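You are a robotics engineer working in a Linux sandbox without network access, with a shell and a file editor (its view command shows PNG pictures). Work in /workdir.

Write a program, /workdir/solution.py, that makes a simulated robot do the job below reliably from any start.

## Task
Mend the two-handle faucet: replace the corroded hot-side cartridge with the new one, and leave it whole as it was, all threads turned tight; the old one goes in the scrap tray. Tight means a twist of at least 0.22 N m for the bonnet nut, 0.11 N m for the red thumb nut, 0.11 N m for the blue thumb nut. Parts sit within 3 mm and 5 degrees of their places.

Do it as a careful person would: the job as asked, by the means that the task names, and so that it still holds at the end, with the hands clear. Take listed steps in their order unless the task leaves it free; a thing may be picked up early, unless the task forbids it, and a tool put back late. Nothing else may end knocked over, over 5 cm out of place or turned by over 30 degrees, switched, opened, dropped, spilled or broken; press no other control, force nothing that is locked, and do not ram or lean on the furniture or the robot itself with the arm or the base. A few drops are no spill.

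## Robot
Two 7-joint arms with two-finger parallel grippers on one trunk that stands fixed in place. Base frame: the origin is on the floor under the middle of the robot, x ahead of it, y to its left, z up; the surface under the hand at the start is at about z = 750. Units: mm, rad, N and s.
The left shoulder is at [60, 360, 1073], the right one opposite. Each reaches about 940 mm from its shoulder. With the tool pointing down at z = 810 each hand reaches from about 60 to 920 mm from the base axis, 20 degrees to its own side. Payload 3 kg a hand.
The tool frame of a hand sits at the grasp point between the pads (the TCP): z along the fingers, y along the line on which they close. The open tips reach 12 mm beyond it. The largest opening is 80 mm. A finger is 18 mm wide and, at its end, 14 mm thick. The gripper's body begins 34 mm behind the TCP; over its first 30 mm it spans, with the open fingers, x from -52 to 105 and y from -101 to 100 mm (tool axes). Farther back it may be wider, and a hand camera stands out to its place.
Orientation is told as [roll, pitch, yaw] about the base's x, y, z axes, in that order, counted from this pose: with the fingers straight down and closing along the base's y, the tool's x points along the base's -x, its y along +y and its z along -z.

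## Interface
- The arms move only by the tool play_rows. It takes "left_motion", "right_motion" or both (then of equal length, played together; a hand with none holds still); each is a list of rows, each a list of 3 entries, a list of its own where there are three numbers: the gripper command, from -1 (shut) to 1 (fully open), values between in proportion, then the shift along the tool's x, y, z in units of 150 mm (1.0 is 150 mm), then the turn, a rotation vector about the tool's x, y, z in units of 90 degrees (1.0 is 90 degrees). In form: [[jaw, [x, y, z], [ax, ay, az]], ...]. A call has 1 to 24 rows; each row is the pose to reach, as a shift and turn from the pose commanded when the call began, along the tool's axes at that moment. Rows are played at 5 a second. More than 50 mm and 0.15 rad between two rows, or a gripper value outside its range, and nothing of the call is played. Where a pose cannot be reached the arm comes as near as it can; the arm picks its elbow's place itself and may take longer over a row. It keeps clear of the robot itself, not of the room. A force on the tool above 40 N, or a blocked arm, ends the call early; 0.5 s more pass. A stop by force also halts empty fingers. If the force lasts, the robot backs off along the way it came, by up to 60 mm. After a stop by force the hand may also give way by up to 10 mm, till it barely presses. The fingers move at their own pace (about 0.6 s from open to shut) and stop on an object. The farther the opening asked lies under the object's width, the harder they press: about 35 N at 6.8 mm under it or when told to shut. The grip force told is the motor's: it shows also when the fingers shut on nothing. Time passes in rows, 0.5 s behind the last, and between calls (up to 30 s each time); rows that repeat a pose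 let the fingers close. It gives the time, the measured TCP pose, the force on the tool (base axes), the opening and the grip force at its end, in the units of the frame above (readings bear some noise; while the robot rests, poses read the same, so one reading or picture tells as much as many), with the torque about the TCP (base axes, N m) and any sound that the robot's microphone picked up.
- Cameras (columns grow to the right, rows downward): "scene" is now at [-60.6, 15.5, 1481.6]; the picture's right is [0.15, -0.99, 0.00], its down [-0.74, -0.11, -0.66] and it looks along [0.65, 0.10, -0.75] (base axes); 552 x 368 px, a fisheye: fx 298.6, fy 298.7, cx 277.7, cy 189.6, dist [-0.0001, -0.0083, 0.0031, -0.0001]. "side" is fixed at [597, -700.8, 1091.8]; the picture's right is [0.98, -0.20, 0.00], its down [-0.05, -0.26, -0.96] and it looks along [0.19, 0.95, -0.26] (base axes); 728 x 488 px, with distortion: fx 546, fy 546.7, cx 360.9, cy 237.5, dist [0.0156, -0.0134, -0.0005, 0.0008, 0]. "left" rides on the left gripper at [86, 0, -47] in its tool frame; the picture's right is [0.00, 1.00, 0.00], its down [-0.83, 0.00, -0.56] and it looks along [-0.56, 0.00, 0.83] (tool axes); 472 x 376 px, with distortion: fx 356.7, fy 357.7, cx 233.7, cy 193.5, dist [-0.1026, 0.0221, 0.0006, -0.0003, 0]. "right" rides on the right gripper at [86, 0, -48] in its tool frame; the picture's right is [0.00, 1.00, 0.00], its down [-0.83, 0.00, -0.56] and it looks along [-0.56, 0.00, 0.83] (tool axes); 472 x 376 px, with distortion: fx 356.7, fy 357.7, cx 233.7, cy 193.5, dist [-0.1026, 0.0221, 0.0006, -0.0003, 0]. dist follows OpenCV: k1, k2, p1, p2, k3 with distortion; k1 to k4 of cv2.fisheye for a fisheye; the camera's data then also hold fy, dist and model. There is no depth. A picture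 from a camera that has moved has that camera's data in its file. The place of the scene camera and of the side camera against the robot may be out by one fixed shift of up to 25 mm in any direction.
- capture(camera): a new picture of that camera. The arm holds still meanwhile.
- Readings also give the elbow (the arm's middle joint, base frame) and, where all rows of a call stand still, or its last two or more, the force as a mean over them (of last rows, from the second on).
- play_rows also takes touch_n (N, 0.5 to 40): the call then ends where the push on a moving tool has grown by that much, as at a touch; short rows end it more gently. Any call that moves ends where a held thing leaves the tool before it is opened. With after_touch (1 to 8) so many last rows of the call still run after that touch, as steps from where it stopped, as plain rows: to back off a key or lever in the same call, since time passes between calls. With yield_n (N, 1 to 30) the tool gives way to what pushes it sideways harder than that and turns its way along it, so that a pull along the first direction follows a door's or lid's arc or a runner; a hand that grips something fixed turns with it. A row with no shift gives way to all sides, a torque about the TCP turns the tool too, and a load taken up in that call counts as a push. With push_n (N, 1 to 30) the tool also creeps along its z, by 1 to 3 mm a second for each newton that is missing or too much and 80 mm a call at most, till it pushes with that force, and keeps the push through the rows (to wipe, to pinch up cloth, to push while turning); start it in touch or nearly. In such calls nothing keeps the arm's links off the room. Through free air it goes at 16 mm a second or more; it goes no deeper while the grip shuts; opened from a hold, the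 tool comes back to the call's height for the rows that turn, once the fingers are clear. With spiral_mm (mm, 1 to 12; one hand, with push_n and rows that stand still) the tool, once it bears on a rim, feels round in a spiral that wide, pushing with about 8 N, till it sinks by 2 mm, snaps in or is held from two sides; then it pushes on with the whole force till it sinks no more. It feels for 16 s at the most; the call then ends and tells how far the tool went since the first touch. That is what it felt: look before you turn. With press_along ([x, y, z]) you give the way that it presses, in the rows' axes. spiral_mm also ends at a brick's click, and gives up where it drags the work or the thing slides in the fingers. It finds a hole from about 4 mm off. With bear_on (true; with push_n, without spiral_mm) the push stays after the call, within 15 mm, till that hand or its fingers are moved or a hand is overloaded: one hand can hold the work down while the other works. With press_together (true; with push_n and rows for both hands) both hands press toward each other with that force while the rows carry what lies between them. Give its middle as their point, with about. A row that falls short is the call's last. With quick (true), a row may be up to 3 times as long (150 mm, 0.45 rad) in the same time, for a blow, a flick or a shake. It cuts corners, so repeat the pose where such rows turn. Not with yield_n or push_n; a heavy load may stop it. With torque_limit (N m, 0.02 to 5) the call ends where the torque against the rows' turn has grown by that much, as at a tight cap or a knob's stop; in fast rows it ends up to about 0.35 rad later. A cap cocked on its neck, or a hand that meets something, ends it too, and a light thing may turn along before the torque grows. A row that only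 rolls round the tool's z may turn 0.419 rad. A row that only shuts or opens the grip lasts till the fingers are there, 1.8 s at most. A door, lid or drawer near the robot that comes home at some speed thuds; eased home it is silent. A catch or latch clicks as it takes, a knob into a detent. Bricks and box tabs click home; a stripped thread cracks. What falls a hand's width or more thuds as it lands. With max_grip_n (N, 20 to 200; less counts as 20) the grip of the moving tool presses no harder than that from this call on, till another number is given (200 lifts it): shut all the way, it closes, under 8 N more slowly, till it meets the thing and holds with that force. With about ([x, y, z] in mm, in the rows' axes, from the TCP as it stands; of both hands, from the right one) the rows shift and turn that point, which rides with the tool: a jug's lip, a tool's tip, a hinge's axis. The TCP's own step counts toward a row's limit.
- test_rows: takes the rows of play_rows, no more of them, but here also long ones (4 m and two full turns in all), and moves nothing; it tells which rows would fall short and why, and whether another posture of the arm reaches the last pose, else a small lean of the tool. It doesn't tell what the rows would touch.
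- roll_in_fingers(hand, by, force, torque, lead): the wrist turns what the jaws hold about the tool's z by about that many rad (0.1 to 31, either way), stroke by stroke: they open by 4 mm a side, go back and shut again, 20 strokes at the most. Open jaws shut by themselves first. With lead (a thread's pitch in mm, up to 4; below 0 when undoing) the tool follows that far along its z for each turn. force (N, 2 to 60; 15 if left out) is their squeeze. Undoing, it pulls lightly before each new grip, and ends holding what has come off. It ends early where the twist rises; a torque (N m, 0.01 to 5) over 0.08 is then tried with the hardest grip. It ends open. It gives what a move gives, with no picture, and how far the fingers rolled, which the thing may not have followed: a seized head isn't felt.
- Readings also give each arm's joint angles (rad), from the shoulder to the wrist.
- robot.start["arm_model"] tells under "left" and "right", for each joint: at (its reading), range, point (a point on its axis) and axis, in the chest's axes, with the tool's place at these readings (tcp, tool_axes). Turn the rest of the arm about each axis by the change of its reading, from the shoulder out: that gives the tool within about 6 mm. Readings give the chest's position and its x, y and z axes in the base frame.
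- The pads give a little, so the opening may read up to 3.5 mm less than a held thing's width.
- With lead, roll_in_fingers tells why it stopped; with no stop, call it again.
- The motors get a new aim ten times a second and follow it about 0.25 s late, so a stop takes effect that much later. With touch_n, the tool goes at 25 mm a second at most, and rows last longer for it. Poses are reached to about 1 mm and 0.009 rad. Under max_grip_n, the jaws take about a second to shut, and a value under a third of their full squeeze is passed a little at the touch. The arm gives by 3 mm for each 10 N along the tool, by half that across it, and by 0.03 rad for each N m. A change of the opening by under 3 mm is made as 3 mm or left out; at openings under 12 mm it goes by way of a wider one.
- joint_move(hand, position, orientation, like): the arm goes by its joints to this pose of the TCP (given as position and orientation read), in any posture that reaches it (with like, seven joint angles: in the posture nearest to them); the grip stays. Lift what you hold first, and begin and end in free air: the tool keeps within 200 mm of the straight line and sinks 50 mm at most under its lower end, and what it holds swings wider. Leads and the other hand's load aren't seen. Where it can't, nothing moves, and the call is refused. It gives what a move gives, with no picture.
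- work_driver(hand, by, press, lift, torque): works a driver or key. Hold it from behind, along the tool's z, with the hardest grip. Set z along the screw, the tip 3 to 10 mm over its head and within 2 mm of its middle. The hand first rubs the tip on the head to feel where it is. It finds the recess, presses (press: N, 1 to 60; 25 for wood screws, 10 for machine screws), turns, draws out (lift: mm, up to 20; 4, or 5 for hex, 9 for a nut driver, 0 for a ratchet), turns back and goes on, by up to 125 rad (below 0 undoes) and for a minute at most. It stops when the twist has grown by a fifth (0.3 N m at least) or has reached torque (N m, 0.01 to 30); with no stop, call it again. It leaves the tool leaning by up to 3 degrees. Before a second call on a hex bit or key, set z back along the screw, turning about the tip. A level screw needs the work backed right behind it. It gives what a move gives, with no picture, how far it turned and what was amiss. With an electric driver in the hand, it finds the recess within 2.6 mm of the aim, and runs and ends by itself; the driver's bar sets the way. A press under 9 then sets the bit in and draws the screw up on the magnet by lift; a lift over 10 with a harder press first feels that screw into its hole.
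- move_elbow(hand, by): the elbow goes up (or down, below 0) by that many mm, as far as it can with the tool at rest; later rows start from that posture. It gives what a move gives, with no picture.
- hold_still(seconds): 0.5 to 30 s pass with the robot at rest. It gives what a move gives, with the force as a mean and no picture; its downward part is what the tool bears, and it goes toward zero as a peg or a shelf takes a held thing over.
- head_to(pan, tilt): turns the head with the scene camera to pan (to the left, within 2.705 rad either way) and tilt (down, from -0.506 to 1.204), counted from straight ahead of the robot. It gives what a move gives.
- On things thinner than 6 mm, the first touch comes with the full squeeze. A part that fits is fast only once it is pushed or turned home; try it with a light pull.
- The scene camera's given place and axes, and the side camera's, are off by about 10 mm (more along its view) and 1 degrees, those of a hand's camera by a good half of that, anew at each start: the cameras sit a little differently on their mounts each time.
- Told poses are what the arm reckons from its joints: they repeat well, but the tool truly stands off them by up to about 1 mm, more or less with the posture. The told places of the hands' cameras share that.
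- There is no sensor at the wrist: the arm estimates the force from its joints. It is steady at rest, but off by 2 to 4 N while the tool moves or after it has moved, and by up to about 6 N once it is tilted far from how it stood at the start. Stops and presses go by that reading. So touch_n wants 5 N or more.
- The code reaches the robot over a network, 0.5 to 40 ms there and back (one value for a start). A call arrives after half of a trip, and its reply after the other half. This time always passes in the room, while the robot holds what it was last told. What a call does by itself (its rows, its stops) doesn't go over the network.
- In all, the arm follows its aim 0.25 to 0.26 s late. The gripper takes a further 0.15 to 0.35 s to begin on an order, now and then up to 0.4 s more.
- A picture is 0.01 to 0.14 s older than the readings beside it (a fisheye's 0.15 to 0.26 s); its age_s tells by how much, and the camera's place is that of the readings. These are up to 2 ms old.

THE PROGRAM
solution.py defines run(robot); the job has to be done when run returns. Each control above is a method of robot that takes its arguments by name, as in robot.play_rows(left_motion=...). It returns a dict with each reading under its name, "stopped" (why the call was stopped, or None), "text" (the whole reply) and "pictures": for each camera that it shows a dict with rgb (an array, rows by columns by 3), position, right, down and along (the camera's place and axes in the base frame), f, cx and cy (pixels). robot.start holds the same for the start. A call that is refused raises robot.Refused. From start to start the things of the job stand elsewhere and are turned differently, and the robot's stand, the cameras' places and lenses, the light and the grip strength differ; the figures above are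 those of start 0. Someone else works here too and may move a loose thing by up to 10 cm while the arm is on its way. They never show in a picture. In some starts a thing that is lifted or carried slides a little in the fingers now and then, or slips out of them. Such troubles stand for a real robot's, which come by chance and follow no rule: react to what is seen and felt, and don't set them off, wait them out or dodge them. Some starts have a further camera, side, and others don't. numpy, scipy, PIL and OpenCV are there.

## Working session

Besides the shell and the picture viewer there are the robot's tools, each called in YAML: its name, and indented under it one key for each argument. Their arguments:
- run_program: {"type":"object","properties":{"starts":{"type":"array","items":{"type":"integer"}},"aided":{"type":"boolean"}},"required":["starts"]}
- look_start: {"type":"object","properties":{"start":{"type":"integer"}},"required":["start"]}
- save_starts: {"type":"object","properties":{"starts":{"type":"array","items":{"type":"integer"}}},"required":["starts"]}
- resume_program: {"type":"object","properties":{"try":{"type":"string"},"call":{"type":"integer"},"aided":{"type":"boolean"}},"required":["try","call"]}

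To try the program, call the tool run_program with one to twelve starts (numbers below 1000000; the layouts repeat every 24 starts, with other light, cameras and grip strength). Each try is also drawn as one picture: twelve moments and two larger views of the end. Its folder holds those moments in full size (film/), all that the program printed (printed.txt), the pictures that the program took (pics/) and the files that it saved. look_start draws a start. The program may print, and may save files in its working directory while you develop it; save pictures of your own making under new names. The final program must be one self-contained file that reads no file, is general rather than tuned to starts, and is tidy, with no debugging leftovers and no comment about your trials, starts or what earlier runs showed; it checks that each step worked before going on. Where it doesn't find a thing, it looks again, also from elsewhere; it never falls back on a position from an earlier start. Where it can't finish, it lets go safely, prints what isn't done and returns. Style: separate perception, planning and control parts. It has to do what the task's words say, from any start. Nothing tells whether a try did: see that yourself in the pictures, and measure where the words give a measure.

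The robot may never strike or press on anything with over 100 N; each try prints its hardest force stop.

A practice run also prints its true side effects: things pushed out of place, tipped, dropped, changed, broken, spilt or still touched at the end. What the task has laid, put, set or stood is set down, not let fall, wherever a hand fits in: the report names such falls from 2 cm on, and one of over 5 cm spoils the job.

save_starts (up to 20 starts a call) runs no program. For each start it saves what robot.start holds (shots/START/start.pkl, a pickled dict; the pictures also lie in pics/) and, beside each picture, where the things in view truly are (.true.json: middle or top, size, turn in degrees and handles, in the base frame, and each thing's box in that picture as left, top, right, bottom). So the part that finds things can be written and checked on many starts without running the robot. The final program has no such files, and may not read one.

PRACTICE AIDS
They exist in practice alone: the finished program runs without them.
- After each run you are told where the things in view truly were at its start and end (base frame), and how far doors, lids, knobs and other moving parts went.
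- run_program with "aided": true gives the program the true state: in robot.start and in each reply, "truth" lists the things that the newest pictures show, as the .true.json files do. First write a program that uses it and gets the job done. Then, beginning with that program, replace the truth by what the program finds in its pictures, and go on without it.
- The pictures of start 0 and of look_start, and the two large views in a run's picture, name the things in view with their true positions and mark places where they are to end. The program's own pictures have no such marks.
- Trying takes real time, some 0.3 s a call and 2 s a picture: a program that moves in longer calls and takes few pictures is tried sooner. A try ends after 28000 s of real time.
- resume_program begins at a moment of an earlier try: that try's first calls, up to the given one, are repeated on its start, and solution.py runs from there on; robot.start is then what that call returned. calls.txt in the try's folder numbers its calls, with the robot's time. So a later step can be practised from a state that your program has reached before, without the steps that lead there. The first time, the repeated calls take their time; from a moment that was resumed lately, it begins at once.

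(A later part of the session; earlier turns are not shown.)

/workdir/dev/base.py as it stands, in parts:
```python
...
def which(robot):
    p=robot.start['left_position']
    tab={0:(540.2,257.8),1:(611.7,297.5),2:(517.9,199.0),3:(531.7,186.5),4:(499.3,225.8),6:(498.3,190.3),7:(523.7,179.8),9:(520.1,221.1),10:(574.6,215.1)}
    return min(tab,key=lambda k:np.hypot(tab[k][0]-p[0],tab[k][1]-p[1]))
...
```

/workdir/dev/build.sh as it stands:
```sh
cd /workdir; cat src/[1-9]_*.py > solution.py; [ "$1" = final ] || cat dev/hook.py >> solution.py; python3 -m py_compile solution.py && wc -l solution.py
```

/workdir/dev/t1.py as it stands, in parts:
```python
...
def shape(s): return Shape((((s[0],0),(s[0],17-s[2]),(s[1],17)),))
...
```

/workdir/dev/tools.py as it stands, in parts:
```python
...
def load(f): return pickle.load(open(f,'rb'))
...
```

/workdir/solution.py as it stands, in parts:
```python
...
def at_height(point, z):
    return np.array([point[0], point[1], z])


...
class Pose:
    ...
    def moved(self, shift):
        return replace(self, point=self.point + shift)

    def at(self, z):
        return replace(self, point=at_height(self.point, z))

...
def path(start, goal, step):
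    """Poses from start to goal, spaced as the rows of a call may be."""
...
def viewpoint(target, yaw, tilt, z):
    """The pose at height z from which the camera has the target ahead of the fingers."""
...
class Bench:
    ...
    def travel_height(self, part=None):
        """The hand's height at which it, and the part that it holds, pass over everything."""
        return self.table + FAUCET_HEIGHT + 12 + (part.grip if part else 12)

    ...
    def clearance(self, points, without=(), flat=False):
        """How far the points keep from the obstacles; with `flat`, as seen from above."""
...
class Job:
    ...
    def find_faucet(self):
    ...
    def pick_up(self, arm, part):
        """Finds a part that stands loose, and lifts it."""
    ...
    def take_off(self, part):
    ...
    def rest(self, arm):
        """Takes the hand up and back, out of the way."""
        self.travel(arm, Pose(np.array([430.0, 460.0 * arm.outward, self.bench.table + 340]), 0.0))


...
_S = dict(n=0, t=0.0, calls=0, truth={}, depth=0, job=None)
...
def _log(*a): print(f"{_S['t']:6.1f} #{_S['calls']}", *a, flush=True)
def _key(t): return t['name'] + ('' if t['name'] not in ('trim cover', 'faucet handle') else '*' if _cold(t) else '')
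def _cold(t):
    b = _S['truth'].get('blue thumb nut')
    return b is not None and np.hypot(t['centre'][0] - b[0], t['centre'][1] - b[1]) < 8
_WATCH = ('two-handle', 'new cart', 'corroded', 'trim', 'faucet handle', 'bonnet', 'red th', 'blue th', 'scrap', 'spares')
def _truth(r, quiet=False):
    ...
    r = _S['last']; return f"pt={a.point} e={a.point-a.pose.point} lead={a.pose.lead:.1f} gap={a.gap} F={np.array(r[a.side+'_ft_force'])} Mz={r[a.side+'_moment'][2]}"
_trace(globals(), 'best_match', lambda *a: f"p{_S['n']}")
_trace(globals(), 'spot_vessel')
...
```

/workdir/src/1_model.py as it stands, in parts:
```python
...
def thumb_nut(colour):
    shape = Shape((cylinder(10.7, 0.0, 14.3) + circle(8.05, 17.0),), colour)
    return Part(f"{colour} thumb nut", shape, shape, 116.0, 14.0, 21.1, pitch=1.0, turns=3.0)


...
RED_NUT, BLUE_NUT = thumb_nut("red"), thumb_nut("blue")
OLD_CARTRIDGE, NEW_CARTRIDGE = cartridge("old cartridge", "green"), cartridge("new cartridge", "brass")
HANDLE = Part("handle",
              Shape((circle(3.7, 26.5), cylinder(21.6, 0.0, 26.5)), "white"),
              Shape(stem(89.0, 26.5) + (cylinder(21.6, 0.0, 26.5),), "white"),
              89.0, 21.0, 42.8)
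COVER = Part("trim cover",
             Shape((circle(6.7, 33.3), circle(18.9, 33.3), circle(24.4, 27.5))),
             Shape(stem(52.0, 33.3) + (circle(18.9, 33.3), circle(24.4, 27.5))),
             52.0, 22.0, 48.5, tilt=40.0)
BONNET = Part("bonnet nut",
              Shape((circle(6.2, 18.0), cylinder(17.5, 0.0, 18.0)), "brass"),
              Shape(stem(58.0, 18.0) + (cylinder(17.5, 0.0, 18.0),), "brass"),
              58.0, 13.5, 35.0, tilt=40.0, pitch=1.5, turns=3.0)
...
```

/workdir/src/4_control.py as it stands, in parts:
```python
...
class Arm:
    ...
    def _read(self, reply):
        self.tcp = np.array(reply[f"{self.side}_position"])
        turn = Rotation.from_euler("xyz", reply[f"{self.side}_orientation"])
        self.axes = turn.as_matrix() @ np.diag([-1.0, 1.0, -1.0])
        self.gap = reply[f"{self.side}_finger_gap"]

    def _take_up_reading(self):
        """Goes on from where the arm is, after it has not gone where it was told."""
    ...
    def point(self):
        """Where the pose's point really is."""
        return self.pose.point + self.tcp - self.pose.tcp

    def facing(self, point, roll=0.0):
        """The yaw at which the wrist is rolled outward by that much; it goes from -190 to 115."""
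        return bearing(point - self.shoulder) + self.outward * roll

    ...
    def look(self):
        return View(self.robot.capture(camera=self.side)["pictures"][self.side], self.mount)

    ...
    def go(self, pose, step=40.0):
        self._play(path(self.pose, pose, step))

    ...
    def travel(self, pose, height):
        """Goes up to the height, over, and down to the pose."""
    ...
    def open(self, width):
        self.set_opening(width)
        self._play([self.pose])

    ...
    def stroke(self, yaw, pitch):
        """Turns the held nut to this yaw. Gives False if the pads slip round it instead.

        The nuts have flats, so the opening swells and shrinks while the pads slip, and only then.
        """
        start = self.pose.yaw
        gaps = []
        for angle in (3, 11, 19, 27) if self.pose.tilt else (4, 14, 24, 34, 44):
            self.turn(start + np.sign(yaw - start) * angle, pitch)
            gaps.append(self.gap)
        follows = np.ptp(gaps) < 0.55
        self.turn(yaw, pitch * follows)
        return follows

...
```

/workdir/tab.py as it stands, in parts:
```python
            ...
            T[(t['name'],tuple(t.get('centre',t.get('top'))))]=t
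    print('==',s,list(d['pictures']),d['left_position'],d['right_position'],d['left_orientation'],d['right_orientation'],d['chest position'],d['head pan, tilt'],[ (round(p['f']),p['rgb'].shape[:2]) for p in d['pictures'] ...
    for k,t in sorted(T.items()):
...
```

View /workdir/pics/tables.png

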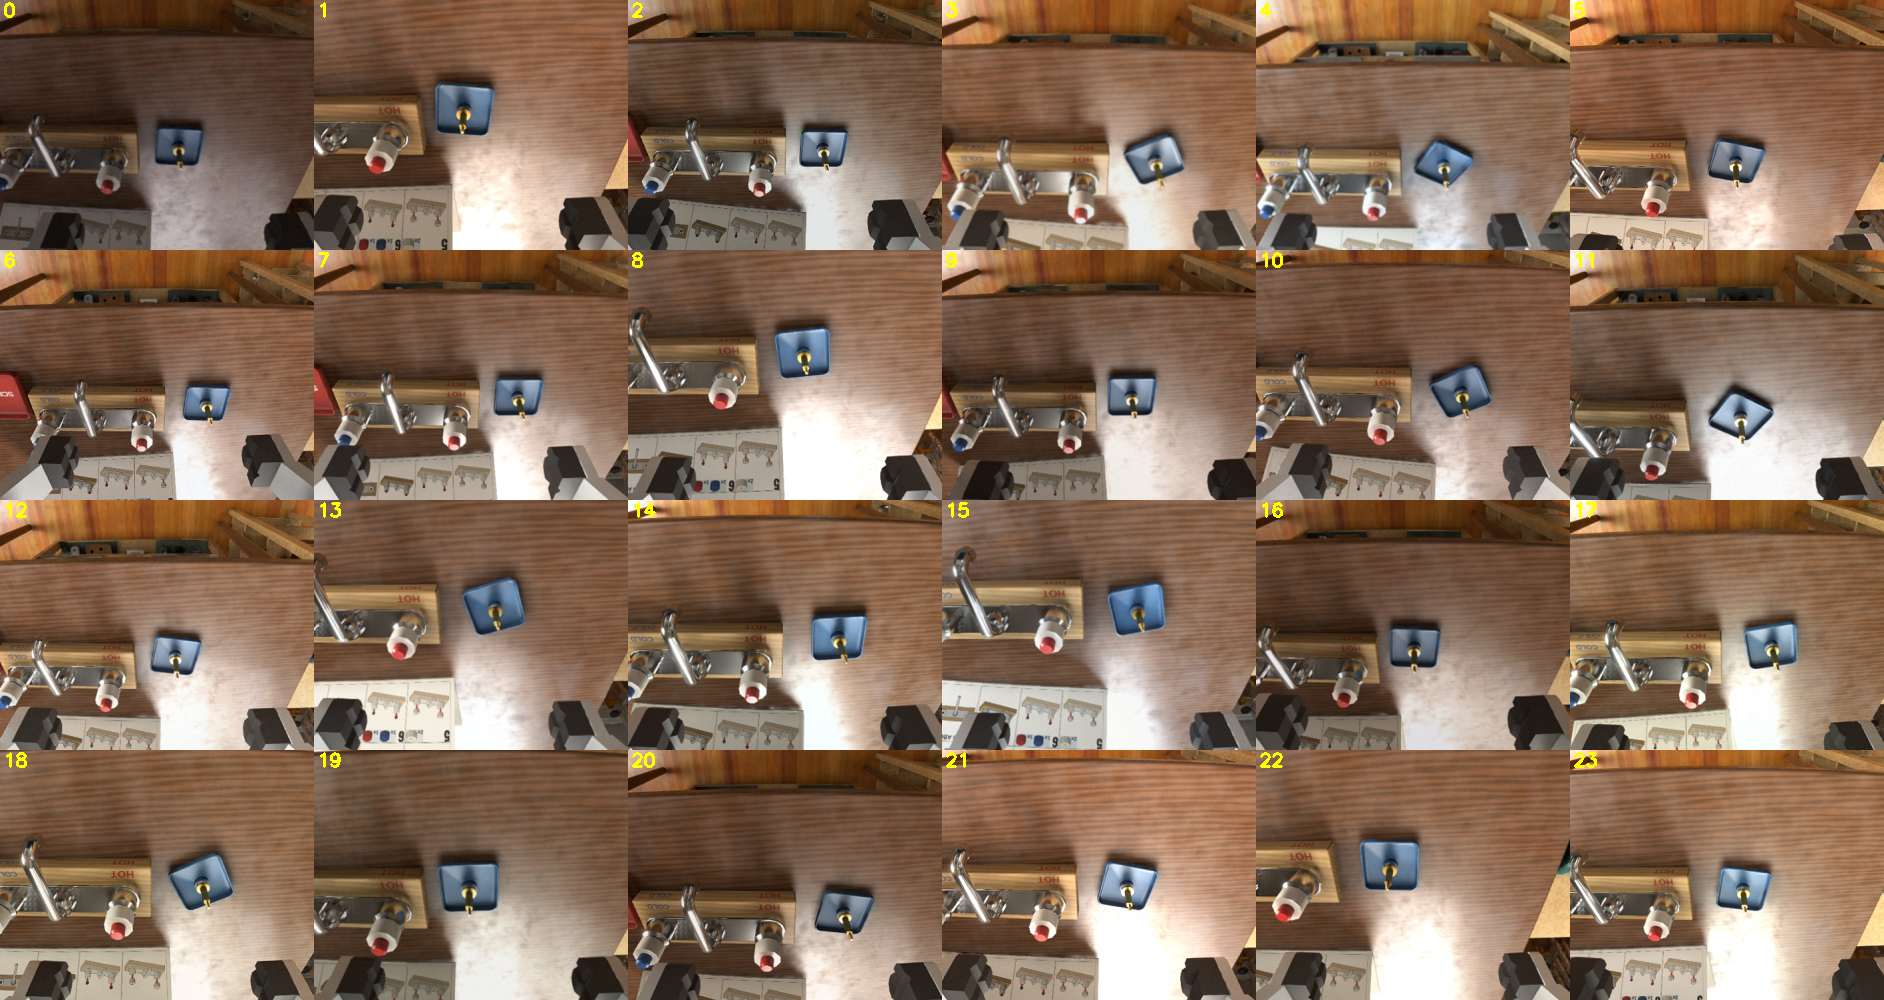

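```bash
cd /workdir && python3 - <<'EOF'
import re
p='src/1_model.py'; s=open(p).read()
s=s.replace('shape, shape, 116.0, 14.0, 21.1,','shape, shape, 116.0, 16.0, 21.1,'); open(p,'w').write(s)
p='src/4_control.py'; s=open(p).read()
s=s.replace('(4, 14, 24, 34, 44)','(4, 11.5, 19, 26.5, 34, 41.5)').replace('< 0.55','< 0.45'); open(p,'w').write(s)
EOF
python3 -c "
import json;print(json.load(open('shots/3/pics/000_left.true.json')))" | cut -c1-1500
cat > dev/exp2.py <<'EOF'

# ---- experiment: drops ----
_NAMES = {RED_NUT: 'red th', HANDLE: 'faucet handle', COVER: 'trim', BONNET: 'bonnet', OLD_CARTRIDGE: 'corroded', NEW_CARTRIDGE: 'new cart'}
def _true(part):
    for _ in range(1):
        ts = [t for t in _S['last'].get('truth') or [] if t['name'].startswith(_NAMES[part]) and not _cold(t)]
        return ts[0] if ts else None
def _exp_steps(self):
    _S['job'] = self
    arm, bench = self.left, self.bench
    rng = np.random.default_rng(int(abs(self.robot.start['left_position'][0] * 1000 + self.robot.start['right_position'][1] * 77)))
    def views(part, c):
        for dy, higher, roll in ((0, 70, 0), (0, 0, 0), (0, -40, 90), (0, -40, -90)):
            try:
                yaw = arm.facing(c, roll)
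                z = bench.travel_height() + max(higher, 0)
                self.travel(arm, viewpoint(c, yaw, 0.0, z))
                if higher < 0 and bench.clearance(at_height(c, 0)[None], without=tuple(bench.places), flat=True) > 70: arm.go(viewpoint(c, yaw, 0.0, bench.table + 105))
                arm.look(); _log('VIEW', part.name, f"p{_S['n']}")
            except Trouble as e: _log('view trouble', e)
    def drop(part, mode):
        self.pick_up(arm, part)
        top = bench.travel_height(part); here = arm.pose
        if mode == 'lift': poses = path(here, here.at(top + 20), 40); k = rng.integers(0, len(poses))
        else:
            arm.go(here.at(top))
            if mode == 'table':
                goal = arm.pose.moved(np.array([90.0, 60.0 * np.sign(bench.hot[1] + 100 - here.point[1]), 0])); poses = path(arm.pose, goal, 40); k = 0
            elif mode == 'deck':
                goal = replace(arm.pose, point=at_height(bench.hot, top)); poses = path(arm.pose, goal, 40); k = max(len(poses) - 3, 0)
            else:
                arm.go(replace(arm.pose, point=at_height(bench.hot + np.append(rng.normal(0, 1.5, 2), 0), top))); poses = [arm.pose] * 3; k = 0
        tcp, axes = arm.commanded
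        jaw = float((part.width + 8) / 40 - 1)
        poses = poses + [poses[-1]] * 4
        rows = [[-1.0 if i < k else jaw, ((p.tcp - tcp) @ axes / 150).tolist(), [0, 0, 0]] for i, p in enumerate(poses)]
        arm.held = None; arm.jaw = jaw
        arm._read(self.robot.play_rows(left_motion=rows)); arm.pose = replace(poses[-1]); arm._take_up_reading()
        arm.pose = replace(arm.pose, lead=0.0)
        self.robot.hold_still(seconds=2.0); arm.look()
        return here.point
    def outcome(part, mode, frm):
        t = _true(part)
        if t is None:
            self.rest(arm); arm.look(); t = _true(part)
        if t is None: _log('DROP', part.name, mode, 'LOST'); return False
        c = np.array(t['centre'], float)
        _log('DROP', part.name, mode, 'rel hot', c[:2] - bench.hot[:2], 'z', c[2], 'from', np.linalg.norm((c - frm)[:2]).round(), 'tilt', t.get('tilt'), 'yaw', t['yaw'])
        ok = (t.get('tilt') or 0) < 5 and c[2] - part.shape.height / 2 < 757 and bench.clearance(c[None], without=tuple(bench.places), flat=True) > 35
        bench.places[part] = at_height(c, bench.table + (4 if c[2] - part.shape.height / 2 > 752.5 else 0))
        if not ok and c[2] > 700: views(part, c)
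        return ok
    def main():
        self.find_faucet()
        for part in (RED_NUT, HANDLE, COVER, BONNET):
            self.take_off(part)
        order = [BONNET, COVER, HANDLE, RED_NUT, NEW_CARTRIDGE]
        for part in order:
            modes = list(rng.permutation(['lift', 'table'])) + [rng.choice(['deck', 'deck', 'stem'])]
            for mode in modes:
                try: frm = drop(part, mode)
                except Dropped as e: mode, frm = 'REAL', arm.pose.point; arm.open(80)
                except Trouble as e: _log('skip', part.name, e); arm.open(80); break
                if not outcome(part, mode, frm): break
    def safe():
        try: main()
        finally: arm.open(80)
    return [('exp', safe)]
Job.steps = _exp_steps
EOF
bash dev/build.sh && cat dev/exp2.py >> solution.py && python3 -m py_compile solution.py
```

```text
{'time_s': 0.0, 'things': [{'name': 'two-handle faucet', 'centre': [730.0, 60.0, 816.0], 'size': [300.0, 196.0, 131.0], 'yaw': -90.0, 'tilt': 0, 'foot_top_z': [750.0, 881.0], 'box': [6, 196, 252, 309]}, {'name': 'new cartridge', 'centre': [758.0, 302.0, 790.0], 'size': [24.0, 24.0, 73.0], 'yaw': 28.0, 'tilt': 0, 'foot_top_z': [754.0, 827.0], 'box': [312, 239, 334, 283]}, {'name': 'trim cover', 'centre': [773.0, 162.0, 818.0], 'size': [49.0, 49.0, 33.0], 'yaw': -90.0, 'tilt': 0, 'foot_top_z': [802.0, 835.0], 'box': [189, 260, 232, 299]}, {'name': 'faucet handle', 'centre': [773.0, 162.0, 852.0], 'size': [44.0, 44.0, 27.0], 'yaw': -90.0, 'tilt': 0, 'foot_top_z': [839.0, 866.0], 'box': [190, 286, 228, 328]}, {'name': 'trim cover', 'centre': [773.0, -42.0, 818.0], 'size': [49.0, 49.0, 33.0], 'yaw': -90.0, 'tilt': 0, 'foot_top_z': [802.0, 835.0], 'box': [20, 258, 70, 301]}, {'name': 'faucet handle', 'centre': [773.0, -42.0, 852.0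], 'size': [44.0, 44.0, 27.0], 'yaw': -90.0, 'tilt': 0, 'foot_top_z': [839.0, 866.0], 'box': [7, 281, 57, 320]}, {'name': 'red thumb nut', 'centre': [773.0, 162.0, 874.0], 'size': [22.0, 22.0, 17.0], 'yaw': -90.0, 'tilt': 0, 'foot_top_z': [866.0, 883.0], 'box': [198, 312, 220, 336]}, {'name': 'blue thumb nut', 'centre': [773.0, -42.0, 874.0], 'size': [22.0, 22.0, 17.0], 'yaw': -90.0, 'tilt': 0, 'foot_top_z': [866.0, 883.0], 'box': [11, 308, 38, 332]}, {'name': 'scrap tray inside', 'top': [740.0, -180.0, 754.0], 'size': [124.0, 124.0], 'yaw': -90.0}, {'name
1114 solution.py
```

run_program:
  starts: [24,25,26,27,28,29,30,31,32,33,34,35]
  aided: true

```text
start 24: the program ran to its end; ended at 458 s after 339 calls; force stops 0; side effects: none; picture: runs/015_start24/film.png
truly, at the start (base frame, mm): two-handle faucet middle [730.0, 60.0, 816.0], turned -90.0 degrees; new cartridge middle [773.0, 296.0, 790.0], turned -3.0 degrees; trim cover middle [773.0, 162.0, 818.0], turned -90.0 degrees; faucet handle middle [773.0, 162.0, 852.0], turned -90.0 degrees; trim cover middle [773.0, -42.0, 818.0], turned -90.0 degrees; faucet handle middle [773.0, -42.0, 852.0], turned -90.0 degrees; red thumb nut middle [773.0, 162.0, 874.0], turned -90.0 degrees; blue thumb nut middle [773.0, -42.0, 874.0], turned -90.0 degrees; scrap tray inside top [740.0, -180.0, 754.0], turned -90.0 degrees; scrap tray middle [740.0, -180.0, 761.0], turned -90.0 degrees; spares dish middle [773.0, 296.0, 757.0], turned -93.0 degrees
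truly, at the end (base frame, mm): 
truly, parts that move: brown carton back bottom flap turns from 90 (shut) to 0 (open) degrees: 0 at the start, 0 to 0 on the way, 0 at the end; brown carton front bottom flap turns from 90 (shut) to 0 (open) degrees: 0 at the start, 0 to 0 on the way, 0 at the end; brown carton left bottom flap turns from 90 (shut) to 0 (open) degrees: 0 at the start, 0 to 0 on the way, 0 at the end

start 25: the program ran to its end; ended at 482 s after 367 calls; force stops 0; side effects: none; picture: runs/015_start25/film.png
truly, at the start (base frame, mm): two-handle faucet middle [730.0, 60.0, 816.0], turned -90.0 degrees; new cartridge middle [746.0, 286.0, 790.0], turned -5.0 degrees; trim cover middle [773.0, 162.0, 818.0], turned -90.0 degrees; faucet handle middle [773.0, 162.0, 852.0], turned -90.0 degrees; trim cover middle [773.0, -42.0, 818.0], turned -90.0 degrees; faucet handle middle [773.0, -42.0, 852.0], turned -90.0 degrees; red thumb nut middle [773.0, 162.0, 874.0], turned -90.0 degrees; blue thumb nut middle [773.0, -42.0, 874.0], turned -90.0 degrees; scrap tray inside top [740.0, -180.0, 754.0], turned -90.0 degrees; spares dish middle [746.0, 286.0, 757.0], turned -95.0 degrees; scrap tray middle [740.0, -180.0, 761.0], turned -90.0 degrees
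truly, at the end (base frame, mm): two-handle faucet middle [730.0, 60.0, 816.0], turned -90.0 degrees; new cartridge middle [741.0, 322.0, 771.0], turned 13.0 degrees; trim cover middle [671.0, 260.0, 766.0], turned -110.0 degrees; faucet handle middle [728.0, 240.0, 785.0], turned -76.0 degrees; trim cover middle [773.0, -41.0, 818.0], turned -90.0 degrees; faucet handle middle [773.0, -41.0, 852.0], turned -90.0 degrees; bonnet nut middle [719.0, 280.0, 768.0], turned -67.0 degrees; red thumb nut middle [735.0, 182.0, 794.0], turned 101.0 degrees; blue thumb nut middle [773.0, -41.0, 874.0], turned -90.0 degrees; corroded hot-side cartridge middle [773.0, 162.0, 838.0], turned -90.0 degrees; scrap tray inside top [740.0, -180.0, 754.0], turned -90.0 degrees
truly, parts that move: brown carton back bottom flap turns from 90 (shut) to 0 (open) degrees: 0 at the start, 0 to 0 on the way, 0 at the end; brown carton front bottom flap turns from 90 (shut) to 0 (open) degrees: 0 at the start, 0 to 0 on the way, 0 at the end; brown carton left bottom flap turns from 90 (shut) to 0 (open) degrees: 0 at the start, 0 to 0 on the way, 0 at the end

start 26: the program ran to its end; ended at 493 s after 378 calls; force stops 0; side effects: none; picture: runs/015_start26/film.png
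truly, at the start (base frame, mm): two-handle faucet middle [730.0, 60.0, 816.0], turned -90.0 degrees; new cartridge middle [771.0, 292.0, 790.0], turned -1.0 degrees; trim cover middle [773.0, 162.0, 818.0], turned -90.0 degrees; faucet handle middle [773.0, 162.0, 852.0], turned -90.0 degrees; trim cover middle [773.0, -42.0, 818.0], turned -90.0 degrees; faucet handle middle [773.0, -42.0, 852.0], turned -90.0 degrees; red thumb nut middle [773.0, 162.0, 874.0], turned -90.0 degrees; blue thumb nut middle [773.0, -42.0, 874.0], turned -90.0 degrees; scrap tray inside top [740.0, -180.0, 754.0], turned -90.0 degrees; spares dish middle [771.0, 292.0, 757.0], turned -91.0 degrees; scrap tray middle [740.0, -180.0, 761.0], turned -90.0 degrees
truly, at the end (base frame, mm): two-handle faucet middle [731.0, 60.0, 816.0], turned -90.0 degrees; new cartridge middle [791.0, 260.0, 763.0], turned 127.0 degrees; trim cover middle [597.0, 312.0, 766.0], turned 141.0 degrees; faucet handle middle [689.0, 255.0, 763.0], turned 154.0 degrees; trim cover middle [773.0, -41.0, 818.0], turned -90.0 degrees; faucet handle middle [773.0, -41.0, 852.0], turned -90.0 degrees; bonnet nut middle [720.0, 372.0, 768.0], turned 58.0 degrees; red thumb nut middle [602.0, 211.0, 761.0], turned 120.0 degrees; blue thumb nut middle [773.0, -41.0, 874.0], turned -90.0 degrees; corroded hot-side cartridge middle [774.0, 162.0, 838.0], turned -90.0 degrees; scrap tray inside top [740.0, -180.0, 754.0], turned -90.0 degrees
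truly, parts that move: brown carton back bottom flap turns from 90 (shut) to 0 (open) degrees: 0 at the start, 0 to 0 on the way, 0 at the end; brown carton front bottom flap turns from 90 (shut) to 0 (open) degrees: 0 at the start, 0 to 0 on the way, 0 at the end; brown carton left bottom flap turns from 90 (shut) to 0 (open) degrees: 0 at the start, 0 to 0 on the way, 0 at the end

start 27: the program ran to its end; ended at 533 s after 421 calls; force stops 0; side effects: tap top hot on the floor; picture: runs/015_start27/film.png
truly, at the start (base frame, mm): two-handle faucet middle [730.0, 60.0, 816.0], turned -90.0 degrees; new cartridge middle [758.0, 302.0, 790.0], turned 28.0 degrees; trim cover middle [773.0, 162.0, 818.0], turned -90.0 degrees; faucet handle middle [773.0, 162.0, 852.0], turned -90.0 degrees; trim cover middle [773.0, -42.0, 818.0], turned -90.0 degrees; faucet handle middle [773.0, -42.0, 852.0], turned -90.0 degrees; red thumb nut middle [773.0, 162.0, 874.0], turned -90.0 degrees; blue thumb nut middle [773.0, -42.0, 874.0], turned -90.0 degrees; scrap tray inside top [740.0, -180.0, 754.0], turned -90.0 degrees; spares dish middle [758.0, 302.0, 757.0], turned -62.0 degrees; scrap tray middle [740.0, -180.0, 761.0], turned -90.0 degrees
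truly, at the end (base frame, mm): two-handle faucet middle [731.0, 60.0, 816.0], turned -90.0 degrees; new cartridge middle [765.0, 294.0, 785.0], turned 27.0 degrees; trim cover middle [773.0, 162.0, 818.0], turned -70.0 degrees; faucet handle middle [695.0, 230.0, 763.0], turned -89.0 degrees; trim cover middle [773.0, -41.0, 818.0], turned -90.0 degrees; faucet handle middle [773.0, -41.0, 852.0], turned -90.0 degrees; bonnet nut middle [632.0, 350.0, 759.0], turned 94.0 degrees; red thumb nut middle [436.0, 228.0, 9.0], turned -170.0 degrees; blue thumb nut middle [773.0, -41.0, 874.0], turned -90.0 degrees; scrap tray inside top [740.0, -180.0, 754.0], turned -90.0 degrees
truly, parts that move: brown carton back bottom flap turns from 90 (shut) to 0 (open) degrees: 0 at the start, 0 to 0 on the way, 0 at the end; brown carton front bottom flap turns from 90 (shut) to 0 (open) degrees: 0 at the start, 0 to 0 on the way, 0 at the end; brown carton left bottom flap turns from 90 (shut) to 0 (open) degrees: 0 at the start, 0 to 0 on the way, 0 at the end

start 28: the program ran to its end; ended at 520 s after 396 calls; force stops 0; side effects: none; picture: runs/015_start28/film.png
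truly, at the start (base frame, mm): two-handle faucet middle [730.0, 60.0, 816.0], turned -90.0 degrees; new cartridge middle [760.0, 301.0, 790.0], turned -31.0 degrees; trim cover middle [773.0, 162.0, 818.0], turned -90.0 degrees; faucet handle middle [773.0, 162.0, 852.0], turned -90.0 degrees; trim cover middle [773.0, -42.0, 818.0], turned -90.0 degrees; faucet handle middle [773.0, -42.0, 852.0], turned -90.0 degrees; red thumb nut middle [773.0, 162.0, 874.0], turned -90.0 degrees; blue thumb nut middle [773.0, -42.0, 874.0], turned -90.0 degrees; scrap tray inside top [740.0, -180.0, 754.0], turned -90.0 degrees; scrap tray middle [740.0, -180.0, 761.0], turned -90.0 degrees; spares dish middle [760.0, 301.0, 757.0], turned -121.0 degrees
truly, at the end (base frame, mm): two-handle faucet middle [731.0, 61.0, 816.0], turned -90.0 degrees; new cartridge middle [836.0, 258.0, 759.0], turned 128.0 degrees; trim cover middle [667.0, 391.0, 775.0], turned 155.0 degrees; faucet handle middle [701.0, 236.0, 763.0], turned -84.0 degrees; trim cover middle [773.0, -41.0, 818.0], turned -90.0 degrees; faucet handle middle [773.0, -41.0, 852.0], turned -90.0 degrees; bonnet nut middle [710.0, 268.0, 768.0], turned 151.0 degrees; red thumb nut middle [730.0, 186.0, 794.0], turned 101.0 degrees; blue thumb nut middle [773.0, -41.0, 874.0], turned -90.0 degrees; corroded hot-side cartridge middle [774.0, 162.0, 838.0], turned -90.0 degrees; scrap tray inside top [740.0, -180.0, 754.0], turned -90.0 degrees; spares dish middle [759.0, 312.0, 757.0], turned -124.0 degrees; faucet leaflet middle [1099.0, 36.0, 883.0], turned -90.0 degrees
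truly, parts that move: brown carton back bottom flap turns from 90 (shut) to 0 (open) degrees: 0 at the start, 0 to 0 on the way, 0 at the end; brown carton right bottom flap turns from 90 (shut) to 0 (open) degrees: -0 at the start, -0 to -0 on the way, -0 at the end; brown carton front bottom flap turns from 90 (shut) to 0 (open) degrees: 0 at the start, 0 to 0 on the way, 0 at the end; brown carton left bottom flap turns from 90 (shut) to 0 (open) degrees: 0 at the start, 0 to 0 on the way, 0 at the end

start 29: the program ran to its end; ended at 560 s after 434 calls; force stops 0; side effects: none; picture: runs/015_start29/film.png
truly, at the start (base frame, mm): two-handle faucet middle [730.0, 110.0, 816.0], turned -90.0 degrees; new cartridge middle [771.0, 354.0, 790.0], turned -15.0 degrees; trim cover middle [773.0, 212.0, 818.0], turned -90.0 degrees; faucet handle middle [773.0, 212.0, 852.0], turned -90.0 degrees; trim cover middle [773.0, 8.0, 818.0], turned -90.0 degrees; faucet handle middle [773.0, 8.0, 852.0], turned -90.0 degrees; red thumb nut middle [773.0, 212.0, 874.0], turned -90.0 degrees; blue thumb nut middle [773.0, 8.0, 874.0], turned -90.0 degrees; scrap tray inside top [740.0, -130.0, 754.0], turned -90.0 degrees; spares dish middle [771.0, 354.0, 757.0], turned -105.0 degrees; scrap tray middle [740.0, -130.0, 761.0], turned -90.0 degrees
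truly, at the end (base frame, mm): two-handle faucet middle [731.0, 110.0, 816.0], turned -90.0 degrees; new cartridge middle [963.0, 323.0, 759.0], turned -156.0 degrees; trim cover middle [613.0, 365.0, 766.0], turned 122.0 degrees; faucet handle middle [774.0, 212.0, 852.0], turned -96.0 degrees; trim cover middle [773.0, 9.0, 818.0], turned -90.0 degrees; faucet handle middle [773.0, 9.0, 852.0], turned -90.0 degrees; bonnet nut middle [699.0, 351.0, 759.0], turned -106.0 degrees; red thumb nut middle [741.0, 248.0, 794.0], turned 92.0 degrees; blue thumb nut middle [773.0, 9.0, 874.0], turned -90.0 degrees; corroded hot-side cartridge middle [774.0, 212.0, 838.0], turned -89.0 degrees; scrap tray inside top [740.0, -130.0, 754.0], turned -90.0 degrees; spares dish middle [774.0, 371.0, 757.0], turned -94.0 degrees; faucet leaflet middle [1058.0, 76.0, 883.0], turned -92.0 degrees
truly, parts that move: brown carton back bottom flap turns from 90 (shut) to 0 (open) degrees: 0 at the start, 0 to 0 on the way, 0 at the end; brown carton front bottom flap turns from 90 (shut) to 0 (open) degrees: 0 at the start, 0 to 0 on the way, 0 at the end; brown carton left bottom flap turns from 90 (shut) to 0 (open) degrees: 0 at the start, 0 to 0 on the way, 0 at the end

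start 30: the program ran to its end; ended at 467 s after 366 calls; force stops 0; side effects: none; picture: runs/015_start30/film.png
truly, at the start (base frame, mm): two-handle faucet middle [730.0, 60.0, 816.0], turned -90.0 degrees; new cartridge middle [766.0, 306.0, 790.0], turned -3.0 degrees; trim cover middle [773.0, 162.0, 818.0], turned -90.0 degrees; faucet handle middle [773.0, 162.0, 852.0], turned -90.0 degrees; trim cover middle [773.0, -42.0, 818.0], turned -90.0 degrees; faucet handle middle [773.0, -42.0, 852.0], turned -90.0 degrees; red thumb nut middle [773.0, 162.0, 874.0], turned -90.0 degrees; blue thumb nut middle [773.0, -42.0, 874.0], turned -90.0 degrees; scrap tray inside top [740.0, -180.0, 754.0], turned -90.0 degrees; scrap tray middle [740.0, -180.0, 761.0], turned -90.0 degrees
truly, at the end (base frame, mm): two-handle faucet middle [730.0, 60.0, 816.0], turned -90.0 degrees; new cartridge middle [759.0, 309.0, 791.0], turned -5.0 degrees; trim cover middle [702.0, 303.0, 774.0], turned -62.0 degrees; faucet handle middle [694.0, 226.0, 763.0], turned -90.0 degrees; trim cover middle [773.0, -41.0, 818.0], turned -90.0 degrees; faucet handle middle [773.0, -41.0, 852.0], turned -90.0 degrees; bonnet nut middle [707.0, 344.0, 767.0], turned -103.0 degrees; red thumb nut middle [859.0, 167.0, 758.0], turned 47.0 degrees; blue thumb nut middle [773.0, -41.0, 874.0], turned -90.0 degrees; corroded hot-side cartridge middle [773.0, 162.0, 838.0], turned -90.0 degrees; scrap tray inside top [740.0, -180.0, 754.0], turned -90.0 degrees
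truly, parts that move: brown carton back bottom flap turns from 90 (shut) to 0 (open) degrees: 0 at the start, 0 to 0 on the way, 0 at the end; brown carton front bottom flap turns from 90 (shut) to 0 (open) degrees: 0 at the start, 0 to 0 on the way, 0 at the end; brown carton left bottom flap turns from 90 (shut) to 0 (open) degrees: 0 at the start, 0 to 0 on the way, 0 at the end

start 31: the program ran to its end; ended at 486 s after 360 calls; force stops 0; side effects: tap bell hot on the floor; picture: runs/015_start31/film.png
truly, at the start (base frame, mm): two-handle faucet middle [730.0, 60.0, 816.0], turned -90.0 degrees; new cartridge middle [760.0, 294.0, 790.0], turned 0.0 degrees; trim cover middle [773.0, 162.0, 818.0], turned -90.0 degrees; faucet handle middle [773.0, 162.0, 852.0], turned -90.0 degrees; trim cover middle [773.0, -42.0, 818.0], turned -90.0 degrees; faucet handle middle [773.0, -42.0, 852.0], turned -90.0 degrees; red thumb nut middle [773.0, 162.0, 874.0], turned -90.0 degrees; blue thumb nut middle [773.0, -42.0, 874.0], turned -90.0 degrees; scrap tray inside top [740.0, -180.0, 754.0], turned -90.0 degrees; spares dish middle [760.0, 294.0, 757.0], turned -90.0 degrees; scrap tray middle [740.0, -180.0, 761.0], turned -90.0 degrees
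truly, at the end (base frame, mm): two-handle faucet middle [730.0, 60.0, 816.0], turned -90.0 degrees; new cartridge middle [898.0, 371.0, 759.0], turned -121.0 degrees; trim cover middle [-237.0, 148.0, 25.0], turned 134.0 degrees; faucet handle middle [687.0, 205.0, 763.0], turned -148.0 degrees; trim cover middle [773.0, -41.0, 818.0], turned -90.0 degrees; faucet handle middle [773.0, -41.0, 852.0], turned -90.0 degrees; bonnet nut middle [654.0, 249.0, 759.0], turned 71.0 degrees; red thumb nut middle [701.0, 154.0, 759.0], turned -23.0 degrees; blue thumb nut middle [773.0, -41.0, 874.0], turned -90.0 degrees; corroded hot-side cartridge middle [773.0, 162.0, 838.0], turned -90.0 degrees; scrap tray inside top [740.0, -180.0, 754.0], turned -90.0 degrees; spares dish middle [760.0, 295.0, 757.0], turned -90.0 degrees; faucet leaflet middle [1069.0, 56.0, 883.0], turned -84.0 degrees
truly, parts that move: brown carton back bottom flap turns from 90 (shut) to 0 (open) degrees: 0 at the start, 0 to 0 on the way, 0 at the end; brown carton front bottom flap turns from 90 (shut) to 0 (open) degrees: 0 at the start, 0 to 0 on the way, 0 at the end; brown carton left bottom flap turns from 90 (shut) to 0 (open) degrees: 0 at the start, 0 to 0 on the way, 0 at the end

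start 32: the program ran to its end; ended at 285 s after 193 calls; force stops 0; side effects: none; picture: runs/015_start32/film.png
truly, at the start (base frame, mm): two-handle faucet middle [730.0, 10.0, 816.0], turned -90.0 degrees; new cartridge middle [752.0, 248.0, 790.0], turned 7.0 degrees; trim cover middle [773.0, 112.0, 818.0], turned -90.0 degrees; faucet handle middle [773.0, 112.0, 852.0], turned -90.0 degrees; trim cover middle [773.0, -92.0, 818.0], turned -90.0 degrees; faucet handle middle [773.0, -92.0, 852.0], turned -90.0 degrees; red thumb nut middle [773.0, 112.0, 874.0], turned -90.0 degrees; blue thumb nut middle [773.0, -92.0, 874.0], turned -90.0 degrees; scrap tray inside top [740.0, -230.0, 754.0], turned -90.0 degrees; spares dish middle [752.0, 248.0, 757.0], turned -83.0 degrees; scrap tray middle [740.0, -230.0, 761.0], turned -90.0 degrees
truly, at the end (base frame, mm): two-handle faucet middle [731.0, 10.0, 816.0], turned -90.0 degrees; new cartridge middle [752.0, 248.0, 790.0], turned 7.0 degrees; trim cover middle [595.0, 211.0, 766.0], turned -90.0 degrees; faucet handle middle [653.0, 150.0, 763.0], turned -90.0 degrees; trim cover middle [773.0, -91.0, 818.0], turned -90.0 degrees; faucet handle middle [773.0, -91.0, 852.0], turned -90.0 degrees; bonnet nut middle [774.0, 112.0, 822.0], turned -50.0 degrees; red thumb nut middle [595.0, 149.0, 758.0], turned 103.0 degrees; blue thumb nut middle [773.0, -91.0, 874.0], turned -90.0 degrees; corroded hot-side cartridge middle [774.0, 112.0, 838.0], turned -90.0 degrees; scrap tray inside top [740.0, -230.0, 754.0], turned -90.0 degrees
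truly, parts that move: brown carton back bottom flap turns from 90 (shut) to 0 (open) degrees: 0 at the start, 0 to 0 on the way, 0 at the end; brown carton front bottom flap turns from 90 (shut) to 0 (open) degrees: 0 at the start, 0 to 0 on the way, 0 at the end; brown carton left bottom flap turns from 90 (shut) to 0 (open) degrees: 0 at the start, 0 to 0 on the way, 0 at the end

start 33: the program ran to its end; ended at 424 s after 301 calls; force stops 0; side effects: none; picture: runs/015_start33/film.png
truly, at the start (base frame, mm): two-handle faucet middle [730.0, 60.0, 816.0], turned -90.0 degrees; new cartridge middle [752.0, 284.0, 790.0], turned 0.0 degrees; trim cover middle [773.0, 162.0, 818.0], turned -90.0 degrees; faucet handle middle [773.0, 162.0, 852.0], turned -90.0 degrees; trim cover middle [773.0, -42.0, 818.0], turned -90.0 degrees; faucet handle middle [773.0, -42.0, 852.0], turned -90.0 degrees; red thumb nut middle [773.0, 162.0, 874.0], turned -90.0 degrees; blue thumb nut middle [773.0, -42.0, 874.0], turned -90.0 degrees; scrap tray inside top [740.0, -180.0, 754.0], turned -90.0 degrees; scrap tray middle [740.0, -180.0, 761.0], turned -90.0 degrees; spares dish middle [752.0, 284.0, 757.0], turned -90.0 degrees
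truly, at the end (base frame, mm): 
truly, parts that move: brown carton back bottom flap turns from 90 (shut) to 0 (open) degrees: 0 at the start, 0 to 0 on the way, 0 at the end; brown carton front bottom flap turns from 90 (shut) to 0 (open) degrees: 0 at the start, 0 to 0 on the way, 0 at the end; brown carton left bottom flap turns from 90 (shut) to 0 (open) degrees: 0 at the start, 0 to 0 on the way, 0 at the end

start 34: the program ran to its end; ended at 517 s after 399 calls; force stops 1, the hardest at 40 N; side effects: tap bell hot on the floor; tap top hot on the floor; picture: runs/015_start34/film.png
truly, at the start (base frame, mm): two-handle faucet middle [730.0, 60.0, 816.0], turned -90.0 degrees; new cartridge middle [772.0, 308.0, 790.0], turned 28.0 degrees; trim cover middle [773.0, 162.0, 818.0], turned -90.0 degrees; faucet handle middle [773.0, 162.0, 852.0], turned -90.0 degrees; trim cover middle [773.0, -42.0, 818.0], turned -90.0 degrees; faucet handle middle [773.0, -42.0, 852.0], turned -90.0 degrees; red thumb nut middle [773.0, 162.0, 874.0], turned -90.0 degrees; blue thumb nut middle [773.0, -42.0, 874.0], turned -90.0 degrees; scrap tray inside top [740.0, -180.0, 754.0], turned -90.0 degrees; scrap tray middle [740.0, -180.0, 761.0], turned -90.0 degrees; spares dish middle [772.0, 308.0, 757.0], turned -62.0 degrees
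truly, at the end (base frame, mm): two-handle faucet middle [736.0, 61.0, 816.0], turned -92.0 degrees; new cartridge middle [826.0, 268.0, 767.0], turned 27.0 degrees; trim cover middle [499.0, 259.0, 16.0], turned -59.0 degrees; faucet handle middle [676.0, 140.0, 763.0], turned -87.0 degrees; trim cover middle [775.0, -42.0, 818.0], turned -92.0 degrees; faucet handle middle [775.0, -42.0, 852.0], turned -92.0 degrees; bonnet nut middle [613.0, 299.0, 768.0], turned -22.0 degrees; red thumb nut middle [568.0, 295.0, 11.0], turned 105.0 degrees; blue thumb nut middle [775.0, -42.0, 874.0], turned -92.0 degrees; corroded hot-side cartridge middle [782.0, 162.0, 838.0], turned -81.0 degrees; scrap tray inside top [740.0, -180.0, 754.0], turned -90.0 degrees; spares dish middle [772.0, 308.0, 757.0], turned -62.0 degrees; faucet leaflet middle [1074.0, 54.0, 883.0], turned -97.0 degrees
truly, parts that move: brown carton back bottom flap turns from 90 (shut) to 0 (open) degrees: 0 at the start, 0 to 0 on the way, 0 at the end; brown carton front bottom flap turns from 90 (shut) to 0 (open) degrees: 0 at the start, 0 to 0 on the way, 0 at the end; brown carton left bottom flap turns from 90 (shut) to 0 (open) degrees: 0 at the start, 0 to 0 on the way, 0 at the end

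start 35: the program ran to its end; ended at 546 s after 416 calls; force stops 0; side effects: none; picture: runs/015_start35/film.png
truly, at the start (base frame, mm): two-handle faucet middle [730.0, 160.0, 816.0], turned -90.0 degrees; new cartridge middle [758.0, 413.0, 790.0], turned -32.0 degrees; trim cover middle [773.0, 262.0, 818.0], turned -90.0 degrees; faucet handle middle [773.0, 262.0, 852.0], turned -90.0 degrees; trim cover middle [773.0, 58.0, 818.0], turned -90.0 degrees; faucet handle middle [773.0, 58.0, 852.0], turned -90.0 degrees; red thumb nut middle [773.0, 262.0, 874.0], turned -90.0 degrees; blue thumb nut middle [773.0, 58.0, 874.0], turned -90.0 degrees; scrap tray inside top [740.0, -80.0, 754.0], turned -90.0 degrees; scrap tray middle [740.0, -80.0, 761.0], turned -90.0 degrees; spares dish middle [758.0, 413.0, 757.0], turned -122.0 degrees
truly, at the end (base frame, mm): two-handle faucet middle [731.0, 161.0, 816.0], turned -90.0 degrees; new cartridge middle [882.0, 307.0, 759.0], turned -165.0 degrees; trim cover middle [709.0, 382.0, 774.0], turned -48.0 degrees; faucet handle middle [695.0, 324.0, 763.0], turned -93.0 degrees; trim cover middle [773.0, 59.0, 818.0], turned -90.0 degrees; faucet handle middle [773.0, 59.0, 852.0], turned -90.0 degrees; bonnet nut middle [744.0, 347.0, 768.0], turned -173.0 degrees; red thumb nut middle [702.0, 179.0, 761.0], turned -102.0 degrees; blue thumb nut middle [773.0, 59.0, 874.0], turned -90.0 degrees; corroded hot-side cartridge middle [774.0, 262.0, 838.0], turned -90.0 degrees; scrap tray inside top [740.0, -80.0, 754.0], turned -90.0 degrees; spares dish middle [764.0, 422.0, 757.0], turned -125.0 degrees; faucet leaflet middle [1101.0, 136.0, 883.0], turned -89.0 degrees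; scrap tray middle [740.0, -80.0, 761.0], turned -90.0 degrees
truly, parts that move: brown carton back bottom flap turns from 90 (shut) to 0 (open) degrees: 0 at the start, 0 to 0 on the way, 0 at the end; brown carton front bottom flap turns from 90 (shut) to 0 (open) degrees: 0 at the start, 0 to 0 on the way, 0 at the end; brown carton left bottom flap turns from 90 (shut) to 0 (open) degrees: 0 at the start, 0 to 0 on the way, 0 at the end
```

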